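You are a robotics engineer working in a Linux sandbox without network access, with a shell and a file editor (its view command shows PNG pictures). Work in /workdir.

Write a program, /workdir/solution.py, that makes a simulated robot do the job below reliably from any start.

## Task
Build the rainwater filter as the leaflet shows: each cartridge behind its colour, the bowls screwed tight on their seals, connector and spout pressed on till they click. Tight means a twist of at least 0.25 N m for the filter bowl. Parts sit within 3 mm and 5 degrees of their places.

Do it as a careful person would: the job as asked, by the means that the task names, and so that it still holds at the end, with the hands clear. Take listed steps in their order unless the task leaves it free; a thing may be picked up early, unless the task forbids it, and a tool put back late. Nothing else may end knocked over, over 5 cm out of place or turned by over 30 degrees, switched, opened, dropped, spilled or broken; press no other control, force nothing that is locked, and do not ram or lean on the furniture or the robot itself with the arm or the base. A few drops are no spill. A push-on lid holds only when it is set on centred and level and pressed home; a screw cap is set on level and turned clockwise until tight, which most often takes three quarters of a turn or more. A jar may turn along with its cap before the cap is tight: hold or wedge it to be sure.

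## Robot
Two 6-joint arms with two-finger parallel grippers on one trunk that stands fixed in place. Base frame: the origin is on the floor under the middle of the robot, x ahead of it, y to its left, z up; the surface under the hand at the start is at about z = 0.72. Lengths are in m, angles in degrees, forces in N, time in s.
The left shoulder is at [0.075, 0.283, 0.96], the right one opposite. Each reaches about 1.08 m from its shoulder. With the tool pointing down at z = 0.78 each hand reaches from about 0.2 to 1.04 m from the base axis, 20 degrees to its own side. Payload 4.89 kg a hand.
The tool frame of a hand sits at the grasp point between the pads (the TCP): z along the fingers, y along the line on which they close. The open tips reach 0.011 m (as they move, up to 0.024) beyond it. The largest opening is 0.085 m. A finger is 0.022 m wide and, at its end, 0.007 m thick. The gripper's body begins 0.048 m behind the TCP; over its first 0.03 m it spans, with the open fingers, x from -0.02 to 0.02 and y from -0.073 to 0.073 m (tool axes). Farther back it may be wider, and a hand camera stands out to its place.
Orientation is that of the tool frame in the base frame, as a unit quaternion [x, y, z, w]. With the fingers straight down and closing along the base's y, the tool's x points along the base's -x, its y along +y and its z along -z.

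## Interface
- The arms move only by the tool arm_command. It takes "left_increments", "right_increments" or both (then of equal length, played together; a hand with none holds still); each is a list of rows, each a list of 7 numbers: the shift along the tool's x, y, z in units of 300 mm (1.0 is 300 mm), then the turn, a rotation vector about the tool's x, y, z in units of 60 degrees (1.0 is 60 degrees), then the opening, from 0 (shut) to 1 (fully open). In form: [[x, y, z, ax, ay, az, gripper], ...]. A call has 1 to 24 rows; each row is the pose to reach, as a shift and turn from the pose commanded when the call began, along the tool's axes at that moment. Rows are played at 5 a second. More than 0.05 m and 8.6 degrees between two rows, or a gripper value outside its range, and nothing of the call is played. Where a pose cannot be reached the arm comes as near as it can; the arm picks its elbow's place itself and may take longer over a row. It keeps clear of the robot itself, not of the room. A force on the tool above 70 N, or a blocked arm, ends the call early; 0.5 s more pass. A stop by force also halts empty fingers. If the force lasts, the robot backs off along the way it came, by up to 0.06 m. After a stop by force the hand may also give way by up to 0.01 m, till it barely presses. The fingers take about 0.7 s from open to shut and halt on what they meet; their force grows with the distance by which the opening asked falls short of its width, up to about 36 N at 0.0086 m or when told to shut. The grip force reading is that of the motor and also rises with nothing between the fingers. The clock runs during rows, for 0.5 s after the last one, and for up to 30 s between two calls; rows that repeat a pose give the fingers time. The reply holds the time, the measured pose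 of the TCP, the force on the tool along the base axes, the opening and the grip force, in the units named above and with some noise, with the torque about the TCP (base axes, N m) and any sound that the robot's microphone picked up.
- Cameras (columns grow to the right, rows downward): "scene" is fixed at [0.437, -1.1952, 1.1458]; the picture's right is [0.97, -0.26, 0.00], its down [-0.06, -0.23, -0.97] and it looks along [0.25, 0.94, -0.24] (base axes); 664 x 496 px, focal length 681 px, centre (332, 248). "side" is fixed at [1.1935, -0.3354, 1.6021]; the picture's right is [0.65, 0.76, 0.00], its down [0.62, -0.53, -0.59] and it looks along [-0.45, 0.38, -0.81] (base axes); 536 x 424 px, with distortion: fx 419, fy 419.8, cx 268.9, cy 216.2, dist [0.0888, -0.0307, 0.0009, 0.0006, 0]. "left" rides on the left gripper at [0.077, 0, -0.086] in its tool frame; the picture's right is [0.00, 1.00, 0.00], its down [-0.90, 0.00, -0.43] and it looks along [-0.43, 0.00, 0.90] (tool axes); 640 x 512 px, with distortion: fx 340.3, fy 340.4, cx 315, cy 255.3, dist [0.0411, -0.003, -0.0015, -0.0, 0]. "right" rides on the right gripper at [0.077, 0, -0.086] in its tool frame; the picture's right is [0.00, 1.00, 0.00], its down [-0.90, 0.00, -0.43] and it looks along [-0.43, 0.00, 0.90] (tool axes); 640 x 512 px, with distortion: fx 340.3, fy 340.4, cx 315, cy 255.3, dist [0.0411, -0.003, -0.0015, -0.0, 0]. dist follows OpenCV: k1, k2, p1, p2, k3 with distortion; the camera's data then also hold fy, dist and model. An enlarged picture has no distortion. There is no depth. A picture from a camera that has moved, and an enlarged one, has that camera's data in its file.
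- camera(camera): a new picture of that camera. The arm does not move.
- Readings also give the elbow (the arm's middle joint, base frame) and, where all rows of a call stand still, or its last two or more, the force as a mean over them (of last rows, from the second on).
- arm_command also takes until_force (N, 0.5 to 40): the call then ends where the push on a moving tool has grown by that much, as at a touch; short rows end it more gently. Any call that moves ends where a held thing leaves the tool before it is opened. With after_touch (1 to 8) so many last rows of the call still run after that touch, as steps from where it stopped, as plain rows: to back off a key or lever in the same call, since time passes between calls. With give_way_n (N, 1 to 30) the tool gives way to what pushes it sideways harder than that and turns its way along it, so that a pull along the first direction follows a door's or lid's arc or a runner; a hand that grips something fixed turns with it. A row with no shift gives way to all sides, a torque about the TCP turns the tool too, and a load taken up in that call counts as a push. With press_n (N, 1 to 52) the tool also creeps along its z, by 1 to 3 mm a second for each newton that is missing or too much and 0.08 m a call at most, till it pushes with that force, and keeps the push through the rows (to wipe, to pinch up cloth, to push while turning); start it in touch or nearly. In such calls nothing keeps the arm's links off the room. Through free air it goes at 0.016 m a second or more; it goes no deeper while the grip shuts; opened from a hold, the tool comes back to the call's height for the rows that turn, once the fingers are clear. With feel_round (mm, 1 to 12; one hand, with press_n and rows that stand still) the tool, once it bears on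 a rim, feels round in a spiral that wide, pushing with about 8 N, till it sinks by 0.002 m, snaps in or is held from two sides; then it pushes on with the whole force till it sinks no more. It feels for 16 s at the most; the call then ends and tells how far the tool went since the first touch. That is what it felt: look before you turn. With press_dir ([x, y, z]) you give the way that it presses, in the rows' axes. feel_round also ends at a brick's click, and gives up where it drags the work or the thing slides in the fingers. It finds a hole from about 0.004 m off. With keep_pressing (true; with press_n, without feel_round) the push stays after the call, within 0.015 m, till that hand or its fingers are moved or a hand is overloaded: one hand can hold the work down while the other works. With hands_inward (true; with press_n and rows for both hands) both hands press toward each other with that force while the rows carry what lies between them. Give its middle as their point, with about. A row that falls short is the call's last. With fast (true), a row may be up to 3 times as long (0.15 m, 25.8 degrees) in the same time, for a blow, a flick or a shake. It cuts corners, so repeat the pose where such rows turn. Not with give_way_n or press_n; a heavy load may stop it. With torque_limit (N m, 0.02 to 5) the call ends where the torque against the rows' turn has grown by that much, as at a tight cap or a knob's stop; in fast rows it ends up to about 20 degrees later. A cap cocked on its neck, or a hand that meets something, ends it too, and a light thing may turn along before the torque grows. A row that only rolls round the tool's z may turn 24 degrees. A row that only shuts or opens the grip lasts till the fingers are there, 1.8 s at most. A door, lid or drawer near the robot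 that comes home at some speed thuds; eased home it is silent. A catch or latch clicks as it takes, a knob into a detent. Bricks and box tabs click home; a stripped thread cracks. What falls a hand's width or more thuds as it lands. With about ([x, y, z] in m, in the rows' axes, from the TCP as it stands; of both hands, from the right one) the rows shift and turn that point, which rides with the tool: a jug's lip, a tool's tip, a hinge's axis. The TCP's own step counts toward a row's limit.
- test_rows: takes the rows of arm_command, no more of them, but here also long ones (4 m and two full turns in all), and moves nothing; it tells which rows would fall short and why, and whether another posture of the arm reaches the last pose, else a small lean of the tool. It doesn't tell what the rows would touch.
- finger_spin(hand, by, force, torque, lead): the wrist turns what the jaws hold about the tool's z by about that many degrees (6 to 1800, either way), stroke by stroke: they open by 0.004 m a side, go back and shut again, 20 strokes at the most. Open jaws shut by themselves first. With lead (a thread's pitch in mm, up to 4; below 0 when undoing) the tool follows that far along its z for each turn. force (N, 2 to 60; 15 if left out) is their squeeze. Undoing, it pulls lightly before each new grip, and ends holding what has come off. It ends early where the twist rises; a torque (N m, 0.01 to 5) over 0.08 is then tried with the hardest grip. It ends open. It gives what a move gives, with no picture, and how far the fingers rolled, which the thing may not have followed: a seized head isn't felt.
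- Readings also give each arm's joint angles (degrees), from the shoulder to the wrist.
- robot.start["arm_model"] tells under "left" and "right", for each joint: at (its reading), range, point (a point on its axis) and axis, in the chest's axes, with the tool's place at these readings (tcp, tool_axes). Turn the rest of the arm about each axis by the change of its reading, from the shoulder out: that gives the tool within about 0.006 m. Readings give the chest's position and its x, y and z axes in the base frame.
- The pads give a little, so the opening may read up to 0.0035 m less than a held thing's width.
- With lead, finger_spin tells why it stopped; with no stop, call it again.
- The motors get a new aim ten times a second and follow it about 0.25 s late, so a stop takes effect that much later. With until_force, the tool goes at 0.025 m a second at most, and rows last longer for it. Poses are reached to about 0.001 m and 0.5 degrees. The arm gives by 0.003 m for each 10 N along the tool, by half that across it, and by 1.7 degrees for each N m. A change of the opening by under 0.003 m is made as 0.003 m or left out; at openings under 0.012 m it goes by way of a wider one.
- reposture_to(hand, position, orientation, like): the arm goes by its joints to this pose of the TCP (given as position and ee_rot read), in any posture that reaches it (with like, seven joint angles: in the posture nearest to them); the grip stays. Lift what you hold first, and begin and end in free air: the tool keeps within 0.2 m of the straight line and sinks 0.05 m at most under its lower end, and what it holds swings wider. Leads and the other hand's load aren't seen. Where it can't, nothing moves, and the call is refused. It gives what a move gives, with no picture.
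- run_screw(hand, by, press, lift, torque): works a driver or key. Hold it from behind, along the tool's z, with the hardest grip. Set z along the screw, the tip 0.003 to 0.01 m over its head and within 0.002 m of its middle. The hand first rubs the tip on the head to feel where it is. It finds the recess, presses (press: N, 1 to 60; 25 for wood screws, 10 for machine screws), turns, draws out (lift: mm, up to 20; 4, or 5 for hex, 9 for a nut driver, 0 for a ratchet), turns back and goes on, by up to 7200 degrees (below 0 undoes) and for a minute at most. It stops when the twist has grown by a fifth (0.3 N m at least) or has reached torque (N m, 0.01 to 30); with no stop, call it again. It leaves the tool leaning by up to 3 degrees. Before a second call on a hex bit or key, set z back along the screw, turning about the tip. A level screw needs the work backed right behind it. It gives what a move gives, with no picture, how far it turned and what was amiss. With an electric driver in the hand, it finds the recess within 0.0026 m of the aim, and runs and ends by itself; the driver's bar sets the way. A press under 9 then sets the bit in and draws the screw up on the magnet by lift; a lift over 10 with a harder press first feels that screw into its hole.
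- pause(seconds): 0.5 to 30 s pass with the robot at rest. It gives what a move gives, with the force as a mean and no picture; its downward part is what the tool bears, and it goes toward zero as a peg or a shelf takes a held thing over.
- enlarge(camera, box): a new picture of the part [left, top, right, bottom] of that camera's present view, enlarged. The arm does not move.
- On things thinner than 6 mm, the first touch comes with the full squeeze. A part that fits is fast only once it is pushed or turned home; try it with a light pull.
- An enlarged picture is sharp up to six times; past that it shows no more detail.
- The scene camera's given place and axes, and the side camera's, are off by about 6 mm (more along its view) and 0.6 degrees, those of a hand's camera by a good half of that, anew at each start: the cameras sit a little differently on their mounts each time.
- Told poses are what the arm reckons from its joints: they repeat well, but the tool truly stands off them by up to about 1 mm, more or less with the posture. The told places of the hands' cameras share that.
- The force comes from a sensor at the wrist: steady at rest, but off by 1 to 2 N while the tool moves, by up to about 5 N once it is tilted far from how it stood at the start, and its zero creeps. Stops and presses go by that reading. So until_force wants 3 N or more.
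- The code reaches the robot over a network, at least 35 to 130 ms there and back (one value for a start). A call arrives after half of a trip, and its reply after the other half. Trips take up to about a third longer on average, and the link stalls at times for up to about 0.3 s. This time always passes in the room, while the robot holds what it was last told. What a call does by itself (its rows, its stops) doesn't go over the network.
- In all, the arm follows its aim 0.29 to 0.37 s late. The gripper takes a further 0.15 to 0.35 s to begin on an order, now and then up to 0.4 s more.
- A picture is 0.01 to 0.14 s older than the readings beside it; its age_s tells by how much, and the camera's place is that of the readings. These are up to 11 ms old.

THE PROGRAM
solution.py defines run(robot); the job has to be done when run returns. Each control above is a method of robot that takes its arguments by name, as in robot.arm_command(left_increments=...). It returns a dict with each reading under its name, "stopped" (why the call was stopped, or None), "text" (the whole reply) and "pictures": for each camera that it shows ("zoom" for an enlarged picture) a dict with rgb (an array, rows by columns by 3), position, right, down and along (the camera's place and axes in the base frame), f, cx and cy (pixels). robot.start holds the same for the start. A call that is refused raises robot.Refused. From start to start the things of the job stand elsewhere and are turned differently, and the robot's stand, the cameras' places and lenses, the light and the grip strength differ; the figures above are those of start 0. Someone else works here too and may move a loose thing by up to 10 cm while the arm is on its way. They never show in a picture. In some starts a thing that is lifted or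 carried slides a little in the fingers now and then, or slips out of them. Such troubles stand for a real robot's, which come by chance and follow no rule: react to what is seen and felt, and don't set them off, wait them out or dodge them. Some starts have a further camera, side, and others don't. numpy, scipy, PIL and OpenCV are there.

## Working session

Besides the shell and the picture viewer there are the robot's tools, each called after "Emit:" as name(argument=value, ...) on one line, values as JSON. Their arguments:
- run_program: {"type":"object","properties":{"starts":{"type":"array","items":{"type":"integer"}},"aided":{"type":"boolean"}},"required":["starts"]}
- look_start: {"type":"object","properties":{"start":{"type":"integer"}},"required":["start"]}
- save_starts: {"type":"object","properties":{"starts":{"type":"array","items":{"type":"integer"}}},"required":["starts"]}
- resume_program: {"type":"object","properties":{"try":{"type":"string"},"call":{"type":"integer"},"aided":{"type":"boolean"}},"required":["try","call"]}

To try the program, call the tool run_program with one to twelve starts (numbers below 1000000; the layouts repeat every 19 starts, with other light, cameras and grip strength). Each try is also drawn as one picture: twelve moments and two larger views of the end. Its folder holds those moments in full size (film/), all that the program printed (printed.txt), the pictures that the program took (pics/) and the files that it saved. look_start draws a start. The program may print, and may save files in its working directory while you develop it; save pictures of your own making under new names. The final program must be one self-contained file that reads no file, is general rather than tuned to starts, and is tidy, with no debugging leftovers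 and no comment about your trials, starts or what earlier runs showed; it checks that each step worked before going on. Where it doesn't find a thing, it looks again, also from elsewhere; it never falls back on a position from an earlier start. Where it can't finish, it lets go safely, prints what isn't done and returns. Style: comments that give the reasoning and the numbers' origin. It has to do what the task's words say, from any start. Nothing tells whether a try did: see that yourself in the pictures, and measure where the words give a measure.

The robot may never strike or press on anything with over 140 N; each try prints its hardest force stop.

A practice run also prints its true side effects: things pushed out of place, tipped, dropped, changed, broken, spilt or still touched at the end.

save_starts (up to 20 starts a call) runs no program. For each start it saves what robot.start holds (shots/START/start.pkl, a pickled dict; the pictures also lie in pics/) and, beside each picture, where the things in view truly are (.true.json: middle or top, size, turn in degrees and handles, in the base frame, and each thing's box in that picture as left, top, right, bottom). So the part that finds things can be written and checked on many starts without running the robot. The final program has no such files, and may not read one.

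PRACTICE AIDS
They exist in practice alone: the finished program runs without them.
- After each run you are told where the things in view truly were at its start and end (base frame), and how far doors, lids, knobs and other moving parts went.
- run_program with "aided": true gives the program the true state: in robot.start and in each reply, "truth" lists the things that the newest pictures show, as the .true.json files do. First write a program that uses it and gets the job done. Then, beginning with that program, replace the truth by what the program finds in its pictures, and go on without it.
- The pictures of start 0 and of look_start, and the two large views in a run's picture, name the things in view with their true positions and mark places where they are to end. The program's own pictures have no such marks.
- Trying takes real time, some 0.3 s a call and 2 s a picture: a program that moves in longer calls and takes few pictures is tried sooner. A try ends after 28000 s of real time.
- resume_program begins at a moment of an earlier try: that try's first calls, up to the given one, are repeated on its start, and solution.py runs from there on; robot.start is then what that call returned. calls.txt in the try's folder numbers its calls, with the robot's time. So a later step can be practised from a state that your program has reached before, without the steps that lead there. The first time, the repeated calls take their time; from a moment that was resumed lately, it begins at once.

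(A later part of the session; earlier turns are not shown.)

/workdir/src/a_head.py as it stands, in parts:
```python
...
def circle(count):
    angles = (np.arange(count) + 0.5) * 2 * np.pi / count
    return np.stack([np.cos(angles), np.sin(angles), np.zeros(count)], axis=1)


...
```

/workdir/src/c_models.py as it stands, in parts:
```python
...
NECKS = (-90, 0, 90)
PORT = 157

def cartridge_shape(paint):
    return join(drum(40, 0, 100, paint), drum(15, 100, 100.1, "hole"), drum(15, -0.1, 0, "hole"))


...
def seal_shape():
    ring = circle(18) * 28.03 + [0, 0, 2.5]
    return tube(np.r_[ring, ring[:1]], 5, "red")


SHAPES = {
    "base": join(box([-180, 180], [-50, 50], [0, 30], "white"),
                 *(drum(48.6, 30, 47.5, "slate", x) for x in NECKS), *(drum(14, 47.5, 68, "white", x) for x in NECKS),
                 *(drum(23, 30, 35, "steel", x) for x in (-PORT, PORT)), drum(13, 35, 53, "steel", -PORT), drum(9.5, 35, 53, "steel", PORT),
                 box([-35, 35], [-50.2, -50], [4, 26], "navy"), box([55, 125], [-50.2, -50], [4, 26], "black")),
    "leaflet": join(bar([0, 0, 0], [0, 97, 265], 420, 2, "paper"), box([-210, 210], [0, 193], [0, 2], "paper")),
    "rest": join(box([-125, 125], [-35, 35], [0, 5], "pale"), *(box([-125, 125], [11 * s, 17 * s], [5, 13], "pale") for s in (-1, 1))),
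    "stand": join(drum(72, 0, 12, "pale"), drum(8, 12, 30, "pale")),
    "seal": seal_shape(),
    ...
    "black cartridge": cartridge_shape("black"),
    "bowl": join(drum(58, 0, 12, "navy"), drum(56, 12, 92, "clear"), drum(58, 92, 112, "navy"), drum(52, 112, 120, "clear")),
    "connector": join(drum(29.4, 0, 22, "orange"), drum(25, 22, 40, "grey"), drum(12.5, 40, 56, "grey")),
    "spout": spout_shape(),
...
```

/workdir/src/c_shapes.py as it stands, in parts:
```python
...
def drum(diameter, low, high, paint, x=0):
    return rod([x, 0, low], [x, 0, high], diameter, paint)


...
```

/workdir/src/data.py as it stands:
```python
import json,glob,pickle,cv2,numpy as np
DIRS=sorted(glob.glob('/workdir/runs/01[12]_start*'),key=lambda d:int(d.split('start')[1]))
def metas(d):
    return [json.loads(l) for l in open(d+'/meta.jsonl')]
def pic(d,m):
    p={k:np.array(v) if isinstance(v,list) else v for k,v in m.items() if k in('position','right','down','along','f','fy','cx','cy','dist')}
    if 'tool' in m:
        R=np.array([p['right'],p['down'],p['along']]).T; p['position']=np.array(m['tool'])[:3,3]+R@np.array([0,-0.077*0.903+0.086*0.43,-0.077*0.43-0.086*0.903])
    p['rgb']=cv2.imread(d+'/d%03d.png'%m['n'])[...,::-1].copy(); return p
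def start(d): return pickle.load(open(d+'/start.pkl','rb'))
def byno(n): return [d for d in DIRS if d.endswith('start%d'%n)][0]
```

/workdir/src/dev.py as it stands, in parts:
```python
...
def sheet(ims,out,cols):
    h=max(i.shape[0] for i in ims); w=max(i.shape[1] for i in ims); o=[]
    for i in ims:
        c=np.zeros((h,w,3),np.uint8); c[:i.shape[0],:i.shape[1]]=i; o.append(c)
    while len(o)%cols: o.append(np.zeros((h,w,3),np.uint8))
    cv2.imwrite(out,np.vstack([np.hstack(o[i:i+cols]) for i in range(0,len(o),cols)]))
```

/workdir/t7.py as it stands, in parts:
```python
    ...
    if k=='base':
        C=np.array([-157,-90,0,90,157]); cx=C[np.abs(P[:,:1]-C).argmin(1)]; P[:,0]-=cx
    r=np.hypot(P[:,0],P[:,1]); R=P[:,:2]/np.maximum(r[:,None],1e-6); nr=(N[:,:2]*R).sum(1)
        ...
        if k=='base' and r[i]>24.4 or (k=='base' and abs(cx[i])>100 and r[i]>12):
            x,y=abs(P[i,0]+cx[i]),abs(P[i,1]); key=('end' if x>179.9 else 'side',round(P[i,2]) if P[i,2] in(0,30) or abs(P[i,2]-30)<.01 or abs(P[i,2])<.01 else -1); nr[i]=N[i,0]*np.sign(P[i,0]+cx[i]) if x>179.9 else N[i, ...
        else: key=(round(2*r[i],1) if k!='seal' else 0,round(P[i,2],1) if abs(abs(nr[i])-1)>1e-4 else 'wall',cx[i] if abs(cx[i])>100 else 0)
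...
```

```bash
cd /workdir; cat src/collect.py
```

```text
import sys,json,time,pickle
exec(open('/workdir/src/a_head.py').read()); exec(open('/workdir/src/b_arm.py').read())
class H:
    def __init__(s,rig,side):
        s.rig=rig; s.side=side; st=rig.r.start
        s.arm=Linkage(st['arm_model'][side],np.array(st['chest position'])); s.aim=s.pose(); s.g=0.085
    def rd(s,k): return s.rig.last[s.side+'_'+k]
    def pose(s): return pose(s.rd('position'),Rotation.from_quat(s.rd('ee_rot')).as_matrix())
    def play(s,P,g=None,hold=0,**kw):
        g=s.g if g is None else g; s.g=g
        P=list(P)+[P[-1]]*hold
        while P:
            n=min(24,len(P))
            while gap(s.aim,P[n-1])[1]>150 or (n>1 and gap(s.aim,np.array(P[:n]))[1].max()>150): n-=1
            D=inverse(s.aim)@np.array(P[:n])
            rows=np.c_[D[:,:3,3]/0.3,Rotation.from_matrix(D[:,:3,:3]).as_rotvec(degrees=True)/60,np.full(n,min(1,g/0.085))]
            s.rig.last=s.rig.r.arm_command(**{s.side+'_increments':rows.tolist()},**kw)
            s.aim=P[n-1]; P=P[n:]
            if s.rig.last['stopped']:
                ('changed by' in s.rig.last['stopped']) or print('STOP',s.rig.last['stopped']); s.aim=s.pose(); return
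        d,a=gap(s.aim,s.pose())
        if d>0.002 or a>0.6: print('off',round(d*1e3,1),round(a,1),[x[:200] for x in s.rig.last['text'].split('\n') if not x.startswith(('left','right','chest','clock'))])
        if hold>=2 or d>0.008: s.aim=s.pose()
        for x in s.rig.last['text'].split('\n'):
            if 'heard' in x: print(x)
    def thin(s,P,step=0.045,rs=8):
        d,a=gap(P[:-1],P[1:]); c=np.r_[0,np.cumsum(np.maximum(d/step,a/rs))]
        n=max(1,int(np.ceil(c[-1]))); 
        if n>3: t=np.r_[0.5,np.arange(1,n)+0.5,n]/n
        else: t=np.arange(1,n+1)/n
        return P[np.minimum(np.searchsorted(c,t*c[-1]),len(P)-1)]
    def go(s,T,g=None,hold=2):
        qa,qb=s.arm.angles(s.aim),s.arm.angles(T)
        P=s.arm.joints(qa+np.linspace(0,1,1500)[:,None]*(qb-qa))[1]; P[-1]=T
        s.play(s.thin(P),g,hold)
    def line(s,T,g=None,hold=0,step=0.04,**kw): s.play(s.thin(blend(s.aim,T,np.linspace(0,1,500)),step),g,hold,**kw)
class Rig:
    def __init__(s,r):
        s.r=r; s.last=r.start; s.h={k:H(s,k) for k in HANDS}; s.n=0; s.truth={}; s.note(r.start['truth'])
        s.f=open('meta.jsonl','w'); pickle.dump({k:v for k,v in r.start.items() if k!='pictures'},open('start.pkl','wb'))
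    def note(s,truth): s.T=truth
    def snap(s,cam,tag,box=None):
        r=s.r.camera(camera=cam) if box is None else s.r.enlarge(camera=cam,box=box)
        p=r['pictures'][cam if box is None else 'zoom']; s.n+=1
        cv2.imwrite('d%03d.png'%s.n,p['rgb'][...,::-1]); m={k:(np.asarray(v).tolist()) for k,v in p.items() if k!='rgb'}
        m.update(n=s.n,cam=cam,tag=tag,box=box,truth=r.get('truth'),clock=s.last['clock'])
        if cam in HANDS: m.update(tool=s.h[cam].pose().tolist(),width=s.h[cam].rd('width'))
        s.f.write(json.dumps(m)+'\n'); s.f.flush()
        if box is None: s.pic=p
        s.seen=r.get('truth'); return p
    def zoom(s,cam,tag,P,rad):
        p=s.pic; d=np.asarray(P)-p['position']; z=d@p['along']; u=p['f']*(d@p['right'])/z+p['cx']; v=p['f']*(d@p['down'])/z+p['cy']; r=p['f']*rad/z; Hh,W=p['rgb'].shape[:2]
        s.snap(cam,tag,[int(max(0,u-r*W/Hh)),int(max(0,v-r)),int(min(W,u+r*W/Hh)),int(min(Hh,v+r))])
def find(truth,name,near=None):
    c=[t for t in truth if t['name']==name]
    if near is not None: c.sort(key=lambda t:np.linalg.norm(np.array(t['centre'])[:2]-near[:2]))
    return c
def viewpose(h,P,dist,az,lean):
    R=pointing(az,lean); return pose(P-R[:,2]*dist,R)
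def best(rig,P,dist,az,leans=(0,15,30),hands=HANDS):
    for lean in leans:
        for k in sorted(hands,key=lambda k:np.linalg.norm(rig.h[k].arm.foot[:2]-P[:2])):
            h=rig.h[k]
            for da in (0,20,-20,40,-40,70,-70,100,-100):
                T=viewpose(h,P,dist,az+da,lean)
                if h.arm.slack(T)>0 and h.arm.slack(shifted(T,[0,0,0.04]))>0: return h,T
    return None,None
def park(h): h.go(pose([0.42,0.45*np.sign(h.arm.foot[1]),1.15],pointing(0,10)),0.085,hold=0)
def fly(rig,h,T,g=None):
    o=[x for x in rig.h.values() if x is not h][0]
    if abs(o.aim[0,3]-0.42)>0.01 or o.aim[2,3]<1.1: up(o); park(o)
    up(h); U=T.copy(); U[2,3]=max(U[2,3],0.97)
    while h.arm.slack(U)<0: U[:2,3]-=0.01*unit(U[:2,3]-h.arm.foot[:2])
    h.go(U,g,hold=0); h.go(T,g)
def up(h):
    if h.aim[2,3]<0.96:
        U=h.aim.copy(); U[2,3]=0.97
        while h.arm.slack(U)<0: U[:2,3]-=0.01*unit(U[:2,3]-h.arm.foot[:2])
        h.go(U,hold=0)
def run(robot):
    sys.stdout=open('log.txt','w',buffering=1); t0=time.time()
    rig=Rig(robot); T0=robot.start['truth']; rng=np.random.default_rng(int(1e4*robot.start['left_position'][0]))
    p={k:rig.h[k].aim[:3,3].copy() for k in HANDS}
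    base=np.array(find(T0,'filter base')[0]['centre']); az0=heading(base)
    for k,o in (('left','right'),('right','left')):
        h=rig.h[k]; c=0.8*p[k]+0.2*p[o]; az=heading(c)
        if k=='left': park(rig.h[o])
        for a,l,z in ((0,0,1.02),(-85,0,1.02),(85,0,1.02),(30,25,1.02),(-30,-15,1.1),(0,15,1.18)):
            T=pose([c[0],c[1],z],pointing(az+a,l))
            while h.arm.slack(T)<0: T[:2,3]-=0.01*unit(T[:2,3]-h.arm.foot[:2])
            h.go(T); rig.snap(k,'cal')
        for side in ((0.28,0) if k=='left' else (-0.28,0)):
            P=base+spin(EZ,az0)@[0.05,side,0]; P[2]=0.72
            hh,T=best(rig,P+[0,0,0]-spin(EZ,az0)@[0.1,0,0],0.42,az0,(10,25,40),(k,))
            if hh: h.go(T); rig.snap(k,'survey')
        park(h)
    rig.snap('scene','scene'); T1=rig.seen
    print('survey done',round(time.time()-t0),rig.last['clock'])
    def look(name,t,dist,az,zoom=None,g=0.085,hands=HANDS):
        P=np.array(t['centre']); P[2]=t['foot_top_z'][1] if t['tilt']<30 else P[2]
        h,T=best(rig,P,dist,az,hands=hands)
        if h is None: return
        fly(rig,h,T,g); rig.snap(h.side,name)
        if zoom: rig.zoom(h.side,name,t['centre'],zoom)
        for x in rig.seen:
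            c=find(T0,x['name'],np.array(x['centre']))
            if c and np.linalg.norm(np.array(c[0]['centre'])-x['centre'])>0.002: print('MOVED',rig.n,x['name'],c[0]['centre'],x['centre'],x['yaw'],x['tilt'])
        return h
    def first(name):
        return find(T0,name) or find(T1,name)
    for t in first('bowl seal')[::2]: look('seal',t,0.11,az0+rng.uniform(-60,60),g=0.016)
    for t in first('swivel spout'):
        for a in (-50,50): look('spout',t,0.12 if t['tilt']>30 else 0.07,az0+a,0.1,g=0.05)
    b=first('filter base')[0]
    look('base',b,0.17,az0)
    s=rng.choice([-1,1]); e=dict(b); e['centre']=(base+s*0.157*spin(EZ,b['yaw'])[:,0]).tolist(); e['centre'][2]=0.765
    look('port',e,0.1,az0+rng.uniform(-40,40),0.03,g=0.03)
    for name,gz,g in (('hose connector',0.767,0.05),(rng.choice(['white','blue','black'])+' cartridge',0.815,0.06),('filter bowl',0.838,0.078)):
        t=min(first(name),key=lambda t:abs(np.linalg.norm(np.array(t['centre'][:2])-[0.06,0.42])-0.6)); c=np.array(t['centre'])
        h=look(name,t,0.08,az0+rng.uniform(-30,30),g=g)
        if h is None or tilt_of(h.aim)<178: continue
        c=np.array(find(rig.seen,name,c)[0]['centre'])
        G=pose([c[0],c[1],gz],h.aim[:3,:3]); h.line(shifted(G,[0,0,0.07])); h.line(G,hold=1); rig.snap(h.side,'at '+name)
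        c2=np.array(find(rig.seen,name,c)[0]['centre'])
        if np.linalg.norm(c2-c)>0.003: print('MOVED late',name,c,c2); h.line(shifted(G,[0,0,0.1])); continue
        h.line(G,g=0,hold=1); w=h.rd('width'); print(name,'grip',w,h.rd('gripper_force'))
        U=shifted(G,[0,0,0.16]); 
        if h.arm.slack(U)<0: U=shifted(G,[0,0,0.06]); V=U
        else: V=shifted(U,(-0.15 if np.linalg.norm(U[:2,3]-h.arm.foot[:2])>0.55 else 0.1)*unit(np.r_[U[:2,3]-h.arm.foot[:2],0]))
        lost=False
        for i,W in enumerate((U,V,U,shifted(G,[0,0,0.03]))):
            h.line(W,hold=2*(i==3))
            if rig.last['stopped']:
                lost=True; print('  LOST leg',i,'rise',np.round(h.aim[:3,3]-G[:3,3],3),h.rd('width'),[x[:200] for x in rig.last['text'].split('\n') if not x.startswith(('left','right','chest','clock'))]); break
            if abs(h.rd('width')-w)>0.001: print('  width',i,h.rd('width'))
        if lost:
            h.line(U,g=0.085,hold=2); rig.snap(h.side,'lost '+name); print('  now',find(rig.seen,name,c)[:1],c); continue
        rig.snap(h.side,'held '+name)
        x=find(rig.seen,name,c); print('  after carry',h.rd('width'),x and (np.round(np.array(x[0]['centre'])-c-[0,0,0.03],3),x[0]['tilt']))
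        if name=='hose connector': rig.zoom(h.side,'held '+name,c+[0,0,0.03],0.04)
        h.line(shifted(G,[0,0,0.012])); h.line(shifted(G,[0,0,-0.002]),step=0.005,until_force=4); h.line(h.aim,g=g,hold=1); h.line(shifted(G,[0,0,0.08]))
    print('done',round(time.time()-t0),rig.last['clock'])
```

View /workdir/start0/pics/000_side.png

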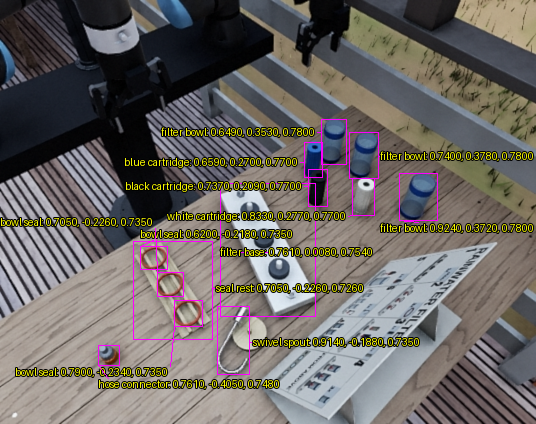

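```bash
cd /workdir; cat mont.py t6.py t5.py; python3 - <<'E'
import sys; sys.path.insert(0,'src')
from dev import *
d=byno(114); M=metas(d)
print([(m['n'],m['cam'],m['tag']) for m in M])
print(M[6]['truth'][:3])
ims=[cv2.imread(d+'/d%03d.png'%m['n']) for m in M if m['tag'] in('survey','scene','base')]
sheet(ims,'v/s.png',3)
E
ls shots/0 shots/0/pics
```

```text
import sys,cv2,numpy as np
def mont(files,out,cols=3,w=640,h=500):
    ims=[]
    for f in files:
        im=cv2.imread(f); 
        s=min(w/im.shape[1],h/im.shape[0]); im=cv2.resize(im,None,fx=s,fy=s,interpolation=cv2.INTER_AREA if s<1 else cv2.INTER_CUBIC)
        c=np.zeros((h,w,3),np.uint8); c[:im.shape[0],:im.shape[1]]=im
        cv2.putText(c,f[-32:],(4,14),0,0.45,(0,255,255),1)
        ims.append(c)
    while len(ims)%cols: ims.append(np.zeros((h,w,3),np.uint8))
    cv2.imwrite(out,np.vstack([np.hstack(ims[i:i+cols]) for i in range(0,len(ims),cols)]))
if __name__=='__main__':
    mont(sys.argv[5:],sys.argv[1],int(sys.argv[2]),int(sys.argv[3]),int(sys.argv[4]))
exec(open('/workdir/src/dev.py').read())
import collections
rng=np.random.default_rng(0); E=collections.defaultdict(list); G=collections.defaultdict(list); t0=time.time(); nfit=0
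for d in DIRS:
    M=metas(d)
    for m in M[17:]:
        if m['tag'].startswith('held'): continue
        v=mkview(d,m); TP=[x for x in truthposes(m['truth']) if x[1] is not None]
        for i,(k,T,t) in enumerate(TP):
            uv=v.project(np.array(t['centre']))
            if not v.inside(uv,60) and not (k=='base' and m['tag']=='port') or k=='leaflet' or np.linalg.norm(t['centre']-v.eye)>0.36: continue
            oth=join(*[SHAPES[k2].at(T2) for j,(k2,T2,_) in enumerate(TP) if j!=i]+[box([0,1],[0,1],[0,1],'wood')])
            T0=shifted(T,np.r_[rng.normal(0,0.002,2),0])@turn(EZ,rng.normal(0,1))
            T1,q,w=fit(SHAPES[k],T0,twists(T0,[10,10,0.01],[0,0,5 if k in('base','rest','spout') else 0]),oth,[v],0.006); nfit+=1
            if w<25: continue
            e=(T1[:3,3]-T[:3,3])*1e3; f=unit(v.T[:3,1]*[1,1,0])
            E[k].append((e@f,e@np.cross(EZ,f),q,w,wrap(heading(T1[:3,0])-heading(T[:3,0]))))
            if np.linalg.norm(e)>2.2: print(d[-3:],m['n'],m['tag'],k,np.round(e,1),round(q,2),round(w))
            ed=Edges(SHAPES[k].at(T1),oth,v,0.002); o,s=ed.best(np.zeros(len(ed.points)),0.0015)
            G[k].append(np.c_[carry(inverse(T1),ed.points)*1e3,ed.across@T1[:3,:3],o*1e3,s,ed.steps*1e3])
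print(nfit,(time.time()-t0)/nfit)
for k in E:
    e=np.array(E[k]); print('%-16s'%k,len(e),'mean',np.round(e.mean(0),2),'sd',np.round(e.std(0),2),'minq',np.round(np.percentile(e[:,2],[0,10]),2))
pickle.dump(dict(G),open('cuts.pkl','wb'))
exec(open('t_cal.py').read().split("if __name__")[0])
CAL=pickle.load(open('cal.pkl','rb')); TI={}
for d in DIRS:
    M=metas(d)
    for h in HANDS:
        ms=[m for m in M if m['cam']==h and m['tag']=='cal']; views=[View(pic(d,m),nudge(CAL[d,h][:6])) for m in ms]
        c=np.array(ms[0]['tool'])[:3,3]; c=c+0.08*unit(c*[1,1,0]); tr,_=tracks(views,0.72,c)
        per={}
        for i,j,a,b in tr:
            per.setdefault(i,[]).append(logs(sample(cv2.blur(views[i].rgb,(9,9)),views[i].project(carry(views[i].T,a)))))
        per={i:np.concatenate(x) for i,x in per.items()}
        TI[d,h]=np.median(np.concatenate(list(per.values())),0)[1:]
        if h=='left': print(d[-3:],h,np.round(TI[d,h],3),[np.round(np.median(x,0),2).tolist() for x in per.values()])
pickle.dump(TI,open('tint.pkl','wb'))
[(1, 'left', 'cal'), (2, 'left', 'cal'), (3, 'left', 'cal'), (4, 'left', 'cal'), (5, 'left', 'cal'), (6, 'left', 'cal'), (7, 'left', 'survey'), (8, 'left', 'survey'), (9, 'right', 'cal'), (10, 'right', 'cal'), (11, 'right', 'cal'), (12, 'right', 'cal'), (13, 'right', 'cal'), (14, 'right', 'cal'), (15, 'right', 'survey'), (16, 'right', 'survey'), (17, 'scene', 'scene'), (18, 'right', 'seal'), (19, 'right', 'seal'), (20, 'right', 'spout'), (21, 'right', 'spout'), (22, 'right', 'spout'), (23, 'right', 'spout'), (24, 'left', 'base'), (25, 'left', 'port'), (26, 'left', 'port'), (27, 'right', 'hose connector'), (28, 'right', 'at hose connector'), (29, 'right', 'held hose connector'), (30, 'right', 'held hose connector'), (31, 'left', 'white cartridge'), (32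, 'left', 'at white cartridge'), (33, 'left', 'held white cartridge'), (34, 'left', 'filter bowl'), (35, 'left', 'at filter bowl'), (36, 'left', 'held filter bowl')]
[{'name': 'filter base', 'centre': [0.761, 0.008, 0.754], 'size': [0.36, 0.1, 0.068], 'yaw': 163.0, 'tilt': 0, 'foot_top_z': [0.72, 0.788]}, {'name': 'bowl seal', 'centre': [0.62, -0.218, 0.735], 'size': [0.06, 0.06, 0.005], 'yaw': -96.0, 'tilt': 0, 'foot_top_z': [0.733, 0.738]}, {'name': 'white cartridge', 'centre': [0.833, 0.277, 0.77], 'size': [0.04, 0.04, 0.1], 'yaw': -96.0, 'tilt': 0, 'foot_top_z': [0.72, 0.82]}]
shots/0:
pics
start.pkl

shots/0/pics:
000_left.json
000_left.png
000_left.true.json
000_right.json
000_right.png
000_right.true.json
000_scene.json
000_scene.png
000_scene.true.json
000_side.json
000_side.png
000_side.true.json
```

View /workdir/v/s.png

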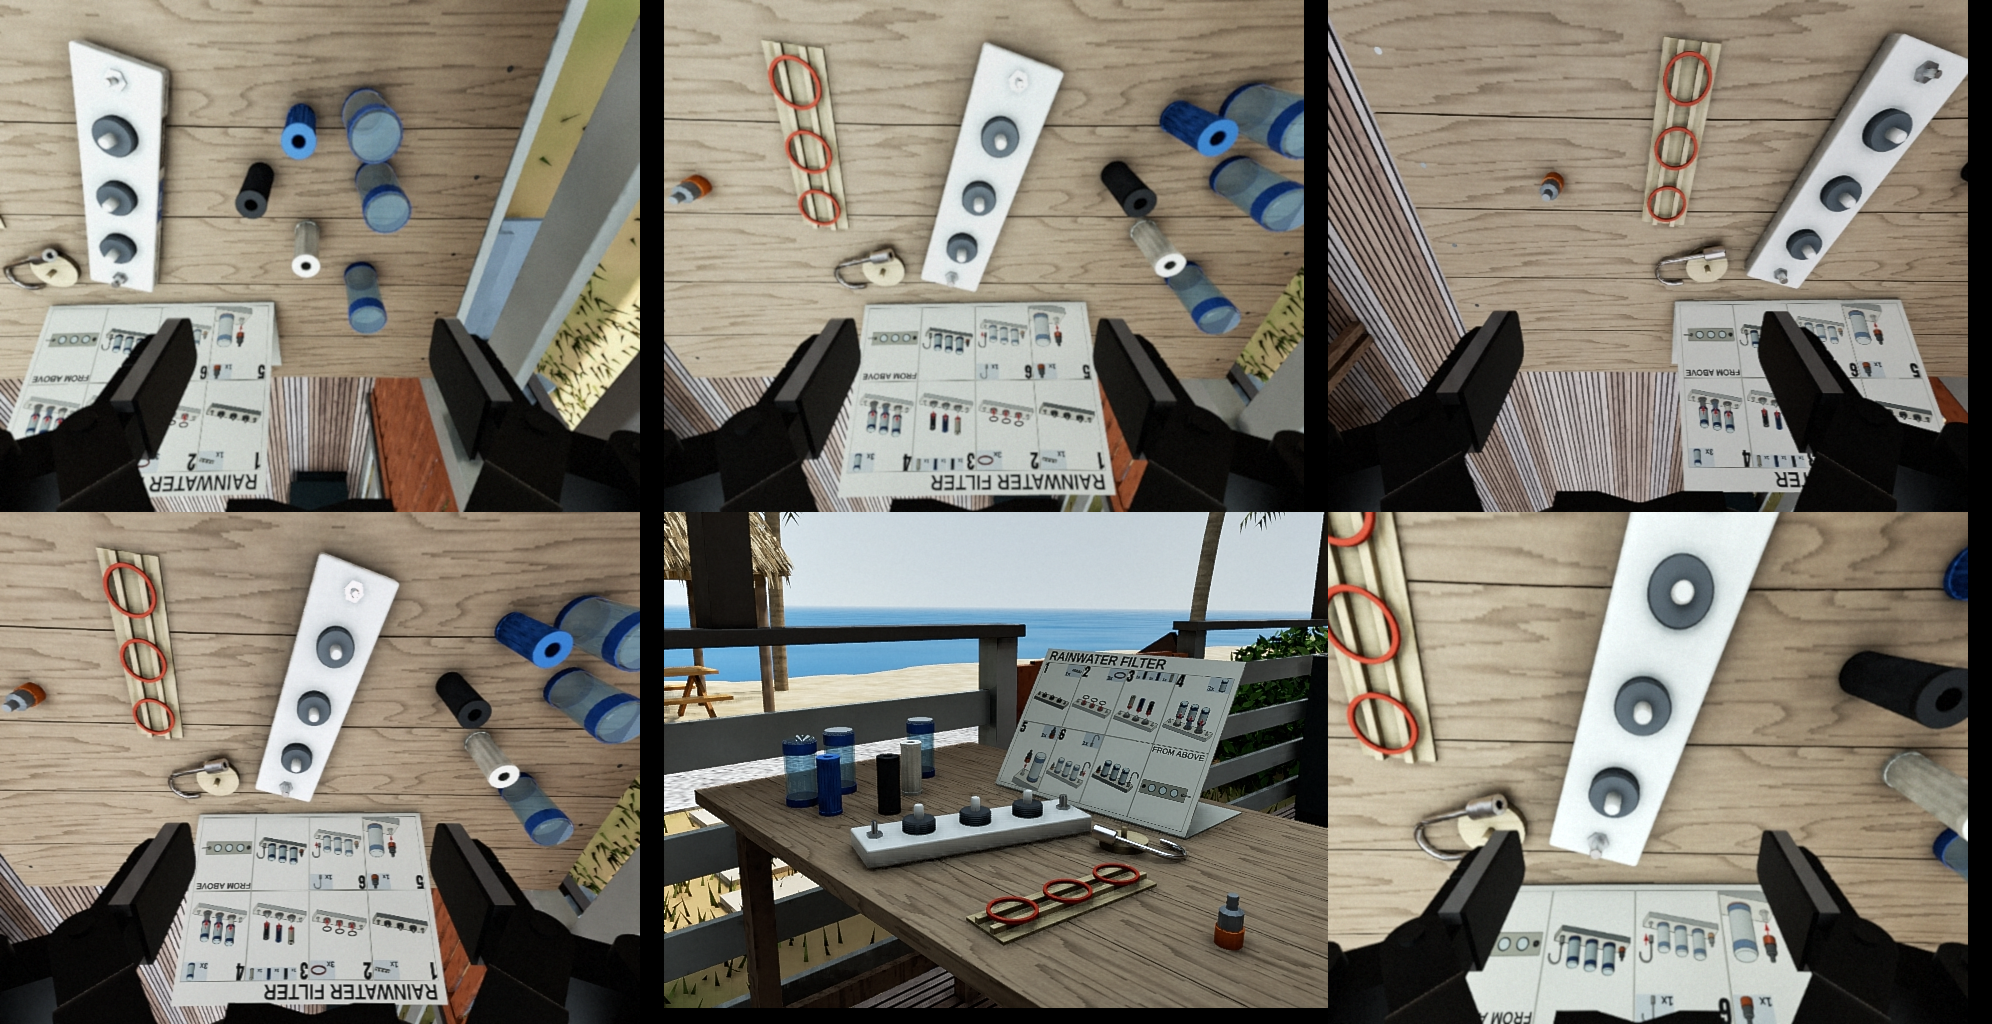

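```bash
cd /workdir; time python3 t6.py | tail -32; python3 t7.py
```

```text
120 20 spout connector [-2.  3. -0.] 0.69 78
120 24 base base [-1.9  1.3 -0. ] 0.69 632
121 29 black cartridge bowl [3.7 1.5 0. ] 0.74 73
121 30 at black cartridge bowl [1.4 2.  0. ] 0.67 160
121 33 at filter bowl black cartridge [ 5.1 -2.5  0. ] 0.87 52
126 19 seal rest [ 2.4 -1.6 -0. ] 0.47 183
126 22 spout rest [ 2.4 -1.3 -0. ] 0.54 171
126 26 port base [ 2.4 -0.5  0. ] 0.66 49
126 31 filter bowl bowl [2.6 1.7 0. ] 0.68 307
126 32 at filter bowl bowl [3.  2.2 0. ] 0.68 113
127 19 seal connector [-1.4  1.9 -0. ] 0.77 27
127 35 at filter bowl bowl [3.  0.5 0. ] 0.75 112
128 35 at filter bowl bowl [3.1 0.2 0. ] 0.62 76
129 22 spout base [ 1. -2. -0.] 0.51 172
129 29 at white cartridge white cartridge [-2.3 -1.  -0. ] 0.5 219
130 19 seal connector [-2.2  1.3  0. ] 0.72 130
130 19 seal rest [-1.9 -1.9 -0. ] 0.53 137
130 35 at filter bowl black cartridge [ 4.3 -2.6  0. ] 0.91 37
132 21 spout spout [ 2.2 -0.3 -0. ] 0.42 172
132 22 spout base [-0.4 -2.3 -0. ] 0.56 520
132 26 port base [-2.9 -0.6 -0. ] 0.66 55
523 0.05599814528033109
seal             97 mean [-2.000e-02 -5.000e-02  7.800e-01  8.519e+01  3.000e-02] sd [6.500e-01 5.300e-01 2.000e-02 2.552e+01 9.000e-01] minq [0.73 0.75]
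rest             38 mean [-9.6000e-01 -3.0000e-02  5.8000e-01  1.7983e+02  1.0000e-01] sd [ 0.92  0.94  0.08 61.48  0.42] minq [0.4  0.51]
stand            66 mean [-4.9000e-01 -6.0000e-02  6.5000e-01  1.0289e+02 -1.1000e-01] sd [ 0.73  0.6   0.1  41.06  1.09] minq [0.32 0.49]
base             54 mean [-7.8000e-01  8.0000e-02  6.6000e-01  2.7124e+02  2.0000e-01] sd [8.8000e-01 8.9000e-01 8.0000e-02 1.7755e+02 3.4000e-01] minq [0.48 0.55]
black cartridge  41 mean [ 4.0000e-01 -1.4000e-01  8.2000e-01  1.2997e+02  3.0000e-02] sd [1.500e+00 6.000e-01 4.000e-02 6.004e+01 9.700e-01] minq [0.75 0.77]
connector        44 mean [-8.8000e-01  3.2000e-01  6.5000e-01  1.5835e+02  3.0000e-02] sd [8.900e-01 7.700e-01 5.000e-02 5.102e+01 1.000e+00] minq [0.51 0.59]
white cartridge  32 mean [-7.1000e-01 -7.0000e-02  6.4000e-01  1.1931e+02 -1.2000e-01] sd [ 0.66  0.71  0.1  64.81  0.85] minq [0.36 0.51]
bowl             77 mean [5.6000e-01 3.0000e-02 6.3000e-01 3.2504e+02 3.0000e-02] sd [1.1400e+00 6.9000e-01 5.0000e-02 1.4009e+02 1.1000e+00] minq [0.5  0.58]
blue cartridge   35 mean [-1.3000e-01 -3.2000e-01  7.8000e-01  1.5637e+02  2.2000e-01] sd [7.200e-01 5.300e-01 4.000e-02 6.557e+01 1.050e+00] minq [0.66 0.73]
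spout            16 mean [  0.23   0.     0.44 115.18  -1.3 ] sd [ 1.51  0.82  0.09 33.46  1.23] minq [0.34 0.35]
seal             ['0', '2.5', '0'] 8243 score 0.79 dr,dz,dx [-0.22 -0.08  0.  ]
stand            ['72.0', 'wall', '0'] 869 score 0.72 dr,dz,dx [-0.13  0.05  0.  ]
stand            ['72.0', '0.0', '0'] 2379 score 0.58 dr,dz,dx [ 0.19 -0.12  0.  ]
stand            ['72.0', '12.0', '0'] 6559 score 0.76 dr,dz,dx [-0.02  0.15  0.  ]
stand            ['8.0', 'wall', '0'] 647 score 0.60 dr,dz,dx [ 0.75 -0.    0.  ]
stand            ['8.0', '12.0', '0'] 279 score 0.80 dr,dz,dx [0.76 0.37 0.  ]
stand            ['8.0', '30.0', '0'] 215 score 0.65 dr,dz,dx [-0.29 -0.26  0.  ]
base             ['end', '-1'] 180 score 0.65 dr,dz,dx [-1.91  0.    0.  ]
base             ['end', '0'] 230 score 0.35 dr,dz,dx [-0.29  0.32  0.  ]
base             ['end', '30'] 997 score 0.89 dr,dz,dx [-0.34 -1.78  0.  ]
base             ['side', '-1'] 1248 score 0.67 dr,dz,dx [-0.09  0.53  0.  ]
base             ['side', '0'] 1131 score 0.54 dr,dz,dx [0.13 2.2  0.  ]
base             ['side', '30'] 3923 score 0.89 dr,dz,dx [-0.42 -0.97  0.  ]
base             ['13.0', 'wall', '-157'] 246 score 0.55 dr,dz,dx [-0.2   0.    0.49]
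base             ['13.0', '35.0', '-157'] 132 score 0.55 dr,dz,dx [-0.19 -0.26  0.49]
base             ['13.0', '53.0', '-157'] 248 score 0.56 dr,dz,dx [-1.14  1.01  0.58]
base             ['14.0', 'wall', '0'] 593 score 0.82 dr,dz,dx [ 0.11 -0.01 -0.  ]
base             ['14.0', '47.5', '0'] 309 score 0.65 dr,dz,dx [-0.2   2.41  0.04]
base             ['14.0', '68.0', '0'] 564 score 0.84 dr,dz,dx [-0.26 -0.42  0.08]
base             ['23.0', 'wall', '-157'] 84 score 0.58 dr,dz,dx [-0.78 -0.01  0.8 ]
base             ['23.0', '30.0', '-157'] 217 score 0.48 dr,dz,dx [-0.41 -0.04  0.39]
base             ['23.0', '30.0', '157'] 160 score 0.58 dr,dz,dx [-0.7  -0.38 -0.44]
base             ['23.0', '35.0', '-157'] 381 score 0.54 dr,dz,dx [-0.59  0.7   0.57]
base             ['23.0', '35.0', '157'] 295 score 0.53 dr,dz,dx [-0.64  0.54 -0.9 ]
base             ['48.6', 'wall', '0'] 623 score 0.86 dr,dz,dx [ 0.18 -0.03 -0.03]
base             ['48.6', '30.0', '0'] 1079 score 0.88 dr,dz,dx [-0.   0.3  0. ]
base             ['48.6', '47.5', '0'] 2354 score 0.85 dr,dz,dx [ 0.03 -1.3   0.04]
base             ['9.5', 'wall', '157'] 175 score 0.56 dr,dz,dx [-0.34  0.01 -0.75]
base             ['9.5', '35.0', '157'] 94 score 0.66 dr,dz,dx [-0.55 -0.56 -0.77]
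base             ['9.5', '53.0', '157'] 174 score 0.52 dr,dz,dx [-1.34  0.6  -0.81]
black cartridge  ['15.0', '100.0', '0'] 566 score 0.90 dr,dz,dx [ 0.72 -0.6   0.  ]
black cartridge  ['40.0', 'wall', '0'] 3186 score 0.87 dr,dz,dx [-0.44 -0.07  0.  ]
black cartridge  ['40.0', '0.0', '0'] 851 score 0.82 dr,dz,dx [0.03 0.06 0.  ]
black cartridge  ['40.0', '100.0', '0'] 1042 score 0.86 dr,dz,dx [-0.16 -0.57  0.  ]
connector        ['12.5', 'wall', '0'] 592 score 0.78 dr,dz,dx [-0.19 -0.    0.  ]
connector        ['12.5', '40.0', '0'] 401 score 0.88 dr,dz,dx [-0.04  2.09  0.  ]
connector        ['12.5', '56.0', '0'] 759 score 0.70 dr,dz,dx [-0.73  1.    0.  ]
connector        ['25.0', 'wall', '0'] 861 score 0.63 dr,dz,dx [ 0.1 -0.   0. ]
connector        ['25.0', '22.0', '0'] 787 score 0.73 dr,dz,dx [ 0.12 -0.63  0.  ]
connector        ['25.0', '40.0', '0'] 1386 score 0.78 dr,dz,dx [-0.04 -0.64  0.  ]
connector        ['29.4', 'wall', '0'] 1090 score 0.72 dr,dz,dx [ 0.2  -0.02  0.  ]
connector        ['29.4', '0.0', '0'] 911 score 0.78 dr,dz,dx [0.01 2.47 0.  ]
connector        ['29.4', '22.0', '0'] 1267 score 0.56 dr,dz,dx [ 0.23 -0.54  0.  ]
white cartridge  ['15.0', '100.0', '0'] 515 score 0.86 dr,dz,dx [-0.03 -0.41  0.  ]
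white cartridge  ['40.0', 'wall', '0'] 2459 score 0.57 dr,dz,dx [-0.31 -0.01  0.  ]
white cartridge  ['40.0', '0.0', '0'] 748 score 0.52 dr,dz,dx [0.02 0.42 0.  ]
white cartridge  ['40.0', '100.0', '0'] 1296 score 0.79 dr,dz,dx [-0.07  0.08  0.  ]
bowl             ['52.0', 'wall', '0'] 527 score 0.53 dr,dz,dx [0.38 0.   0.  ]
bowl             ['52.0', '112.0', '0'] 1814 score 0.77 dr,dz,dx [0.71 0.23 0.  ]
bowl             ['52.0', '120.0', '0'] 4030 score 0.75 dr,dz,dx [ 0.45 -1.1   0.  ]
bowl             ['56.0', 'wall', '0'] 4329 score 0.65 dr,dz,dx [-0.3  -0.02  0.  ]
bowl             ['56.0', '12.0', '0'] 2310 score 0.65 dr,dz,dx [-0.44  0.37  0.  ]
bowl             ['56.0', '92.0', '0'] 169 score 0.81 dr,dz,dx [-1.01 -0.31  0.  ]
bowl             ['58.0', 'wall', '0'] 2094 score 0.72 dr,dz,dx [0.24 0.12 0.  ]
bowl             ['58.0', '0.0', '0'] 2359 score 0.71 dr,dz,dx [-0.3 -2.2  0. ]
bowl             ['58.0', '112.0', '0'] 3002 score 0.69 dr,dz,dx [0.47 0.5  0.  ]
bowl             ['58.0', '12.0', '0'] 2829 score 0.60 dr,dz,dx [0.03 1.08 0.  ]
bowl             ['58.0', '92.0', '0'] 2235 score 0.84 dr,dz,dx [-0.41  0.24  0.  ]
blue cartridge   ['15.0', '100.0', '0'] 400 score 0.84 dr,dz,dx [-0.04 -0.89  0.  ]
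blue cartridge   ['15.0', '100.1', '0'] 142 score 0.79 dr,dz,dx [ 0.   -0.79  0.  ]
blue cartridge   ['40.0', 'wall', '0'] 2732 score 0.85 dr,dz,dx [-0.54 -0.13  0.  ]
blue cartridge   ['40.0', '0.0', '0'] 781 score 0.78 dr,dz,dx [-0.04  0.56  0.  ]
blue cartridge   ['40.0', '100.0', '0'] 1410 score 0.81 dr,dz,dx [-0.03 -0.35  0.  ]
real	0m29.559s
user	0m29.438s
sys	0m0.268s
```

```bash
cd /workdir; python3 - <<'E'
s=open('src/c_models.py').read()
s=s.replace('PORT = 157','PORT = 156.4')
s=s.replace('drum(40, 0, 100, paint), drum(15, 100, 100.1, "hole")','drum(39.2, 0, 99.5, paint), drum(15, 99.5, 99.6, "hole")')
s=s.replace('circle(18) * 28.03','circle(18) * 27.85')
s=s.replace('box([-180, 180], [-50, 50], [0, 30], "white")','box([-179.2, 179.2], [-49.7, 49.7], [0, 29], "white")')
s=s.replace('drum(48.6, 30, 47.5, "slate", x)','drum(48.7, 29, 46.3, "slate", x)').replace('drum(14, 47.5, 68, "white", x) for x in NECKS),','drum(14, 49.8, 67.7, "white", x) for x in NECKS),\n                 *(drum(36, 46.3, 49.8, "slate", x) for x in NECKS),')
s=s.replace('drum(23, 30, 35, "steel", x) for x in (-PORT, PORT)), drum(13, 35, 53, "steel", -PORT), drum(9.5, 35, 53, "steel", PORT)','drum(21.8, 29, 35.5, "steel", x) for x in (-PORT, PORT)), drum(12.4, 35.5, 53, "steel", -PORT), drum(8.8, 35.5, 52.7, "steel", PORT)')
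s=s.replace('[-50.2, -50]','[-49.9, -49.7]')
s=s.replace('drum(8, 12, 30, "pale")','drum(9.5, 12, 29.5, "pale")')
s=s.replace('drum(58, 0, 12, "navy"), drum(56, 12, 92, "clear"), drum(58, 92, 112, "navy"), drum(52, 112, 120, "clear")','drum(58.4, 0, 13, "navy"), drum(55.4, 13, 92, "clear"), drum(58.4, 92, 112.4, "navy"), drum(52.8, 112.4, 119, "clear")')
s=s.replace('drum(29.4, 0, 22, "orange"), drum(25, 22, 40, "grey"), drum(12.5, 40, 56, "grey")','drum(29.8, 2.4, 21.5, "orange"), drum(25.2, 21.5, 39.4, "grey"), drum(12, 42, 56.3, "grey"), drum(18, 39.4, 42, "grey")')
open('src/c_models.py','w').write(s)
E
sed -i 's/C=np.array(\[-157,-90,0,90,157\])/C=np.array([-156.4,-90,0,90,156.4])/; s/abs(P\[i,2\]-30)/abs(P[i,2]-29)/; s/x>179.9/x>179.1/g' t7.py
sed -i 's/^rng=/np.set_printoptions(suppress=True,linewidth=150)\nrng=/' t6.py
python3 t6.py | tail -11; python3 t7.py | awk '{print}' | grep -E "base|connector|bowl"
python3 - <<'E'
import sys; sys.path.insert(0,'/workdir/src')
from dev import *
ims=[]
for d in DIRS:
    for m in metas(d):
        if m['tag']=='spout' and m['box'] and len(ims)<12 and d[-3:] in('114','115','116','118','132','126'):
            im=cv2.imread(d+'/d%03d.png'%m['n']); ims.append(cv2.resize(im,(500,400)))
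sheet(ims,'/workdir/v/s.png',4)
E
```

```text
523 0.058202978301914426
seal             97 mean [-0.05 -0.06  0.8  84.48  0.03] sd [ 0.64  0.51  0.02 25.16  0.9 ] minq [0.75 0.77]
rest             38 mean [ -0.92  -0.05   0.58 179.37   0.1 ] sd [ 0.89  0.94  0.08 61.83  0.4 ] minq [0.41 0.51]
stand            66 mean [ -0.44  -0.05   0.66 103.96  -0.11] sd [ 0.74  0.59  0.1  41.69  1.09] minq [0.32 0.51]
base             54 mean [ -0.56  -0.01   0.7  257.03   0.14] sd [  0.7    0.96   0.07 167.65   0.38] minq [0.5  0.61]
black cartridge  41 mean [  0.06  -0.09   0.84 129.44   0.03] sd [ 0.76  0.52  0.03 58.87  0.97] minq [0.78 0.8 ]
connector        43 mean [ -0.87   0.38   0.66 169.31   0.06] sd [ 0.77  0.74  0.06 50.07  0.99] minq [0.52 0.59]
white cartridge  32 mean [ -0.54  -0.03   0.64 118.43  -0.12] sd [ 0.67  0.62  0.09 63.96  0.85] minq [0.37 0.57]
bowl             77 mean [  0.46  -0.04   0.67 323.75   0.03] sd [  0.95   0.6    0.04 140.86   1.1 ] minq [0.53 0.61]
blue cartridge   35 mean [ -0.23  -0.28   0.8  155.26   0.22] sd [ 0.69  0.52  0.03 64.99  1.05] minq [0.71 0.75]
spout            16 mean [  0.23   0.     0.44 115.18  -1.3 ] sd [ 1.5   0.83  0.09 33.46  1.23] minq [0.34 0.35]
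base             ['end', '-1'] 152 score 0.72 dr,dz,dx [-0.78  0.    0.  ]
base             ['end', '0'] 211 score 0.36 dr,dz,dx [0.24 0.45 0.  ]
base             ['end', '29'] 901 score 0.89 dr,dz,dx [ 0.2 -0.6  0. ]
base             ['side', '-1'] 1176 score 0.69 dr,dz,dx [0.07 0.28 0.  ]
base             ['side', '0'] 1007 score 0.58 dr,dz,dx [0.48 3.83 0.  ]
base             ['side', '29'] 3506 score 0.90 dr,dz,dx [-0.06 -0.35  0.  ]
base             ['12.4', 'wall', '-156.4'] 178 score 0.55 dr,dz,dx [-0.01 -0.01  0.56]
base             ['12.4', '35.5', '-156.4'] 133 score 0.53 dr,dz,dx [ 0.09 -0.52  0.5 ]
base             ['12.4', '53.0', '-156.4'] 251 score 0.61 dr,dz,dx [-0.81  0.99  0.45]
base             ['14.0', 'wall', '0'] 452 score 0.85 dr,dz,dx [ 0.19  0.01 -0.02]
base             ['14.0', '49.8', '0'] 307 score 0.72 dr,dz,dx [ 0.1   0.9  -0.01]
base             ['14.0', '67.7', '0'] 562 score 0.84 dr,dz,dx [-0.23 -0.22  0.03]
base             ['21.8', '29.0', '-156.4'] 190 score 0.57 dr,dz,dx [0.46 0.82 0.42]
base             ['21.8', '29.0', '156.4'] 143 score 0.62 dr,dz,dx [ 0.06  0.14 -0.37]
base             ['21.8', '35.5', '-156.4'] 325 score 0.58 dr,dz,dx [-0.12  0.46  0.52]
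base             ['21.8', '35.5', '156.4'] 253 score 0.53 dr,dz,dx [-0.15  0.28 -0.63]
base             ['36.0', '46.3', '0'] 590 score 0.04 dr,dz,dx [-0.16  0.06  0.06]
base             ['36.0', '49.8', '0'] 728 score 0.24 dr,dz,dx [-1.1   1.34 -0.09]
base             ['48.7', 'wall', '0'] 496 score 0.86 dr,dz,dx [ 0.13  0.01 -0.03]
base             ['48.7', '29.0', '0'] 980 score 0.88 dr,dz,dx [-0.01  1.37 -0.01]
base             ['48.7', '46.3', '0'] 2118 score 0.84 dr,dz,dx [ 0.12 -0.66 -0.01]
base             ['8.8', 'wall', '156.4'] 135 score 0.54 dr,dz,dx [-0.05  0.   -0.43]
base             ['8.8', '35.5', '156.4'] 95 score 0.67 dr,dz,dx [-0.17 -0.84 -0.53]
base             ['8.8', '52.7', '156.4'] 174 score 0.55 dr,dz,dx [-0.95  1.08 -0.52]
connector        ['12.0', 'wall', '0'] 528 score 0.77 dr,dz,dx [-0.   -0.01  0.  ]
connector        ['12.0', '42.0', '0'] 391 score 0.83 dr,dz,dx [ 0.28 -0.04  0.  ]
connector        ['12.0', '56.3', '0'] 726 score 0.70 dr,dz,dx [-0.49  0.62  0.  ]
connector        ['18.0', '39.4', '0'] 366 score 0.20 dr,dz,dx [-0.26  0.5   0.  ]
connector        ['18.0', '42.0', '0'] 438 score 0.31 dr,dz,dx [ 0.03 -0.14  0.  ]
connector        ['25.2', 'wall', '0'] 860 score 0.64 dr,dz,dx [-0.01  0.01  0.  ]
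connector        ['25.2', '21.5', '0'] 797 score 0.73 dr,dz,dx [-0.06 -0.38  0.  ]
connector        ['25.2', '39.4', '0'] 1418 score 0.76 dr,dz,dx [-0.12 -0.12  0.  ]
connector        ['29.8', 'wall', '0'] 950 score 0.72 dr,dz,dx [ 0.08 -0.03  0.  ]
connector        ['29.8', '2.4', '0'] 929 score 0.78 dr,dz,dx [-0.14  0.01  0.  ]
connector        ['29.8', '21.5', '0'] 1296 score 0.56 dr,dz,dx [ 0.16 -0.28  0.  ]
bowl             ['52.8', 'wall', '0'] 444 score 0.53 dr,dz,dx [ 0.06 -0.02  0.  ]
bowl             ['52.8', '112.4', '0'] 1832 score 0.76 dr,dz,dx [0.52 0.18 0.  ]
bowl             ['52.8', '119.0', '0'] 4097 score 0.75 dr,dz,dx [ 0.24 -0.52  0.  ]
bowl             ['55.4', 'wall', '0'] 4069 score 0.66 dr,dz,dx [-0.16 -0.05  0.  ]
bowl             ['55.4', '13.0', '0'] 2291 score 0.70 dr,dz,dx [-0.2  -0.01  0.  ]
bowl             ['58.4', 'wall', '0'] 2139 score 0.74 dr,dz,dx [0.14 0.09 0.  ]
bowl             ['58.4', '0.0', '0'] 2372 score 0.73 dr,dz,dx [-0.02 -0.79  0.  ]
bowl             ['58.4', '112.4', '0'] 3104 score 0.70 dr,dz,dx [0.3  0.23 0.  ]
bowl             ['58.4', '13.0', '0'] 2974 score 0.63 dr,dz,dx [0.09 0.76 0.  ]
bowl             ['58.4', '92.0', '0'] 2259 score 0.83 dr,dz,dx [-0.37  0.81  0.  ]
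```

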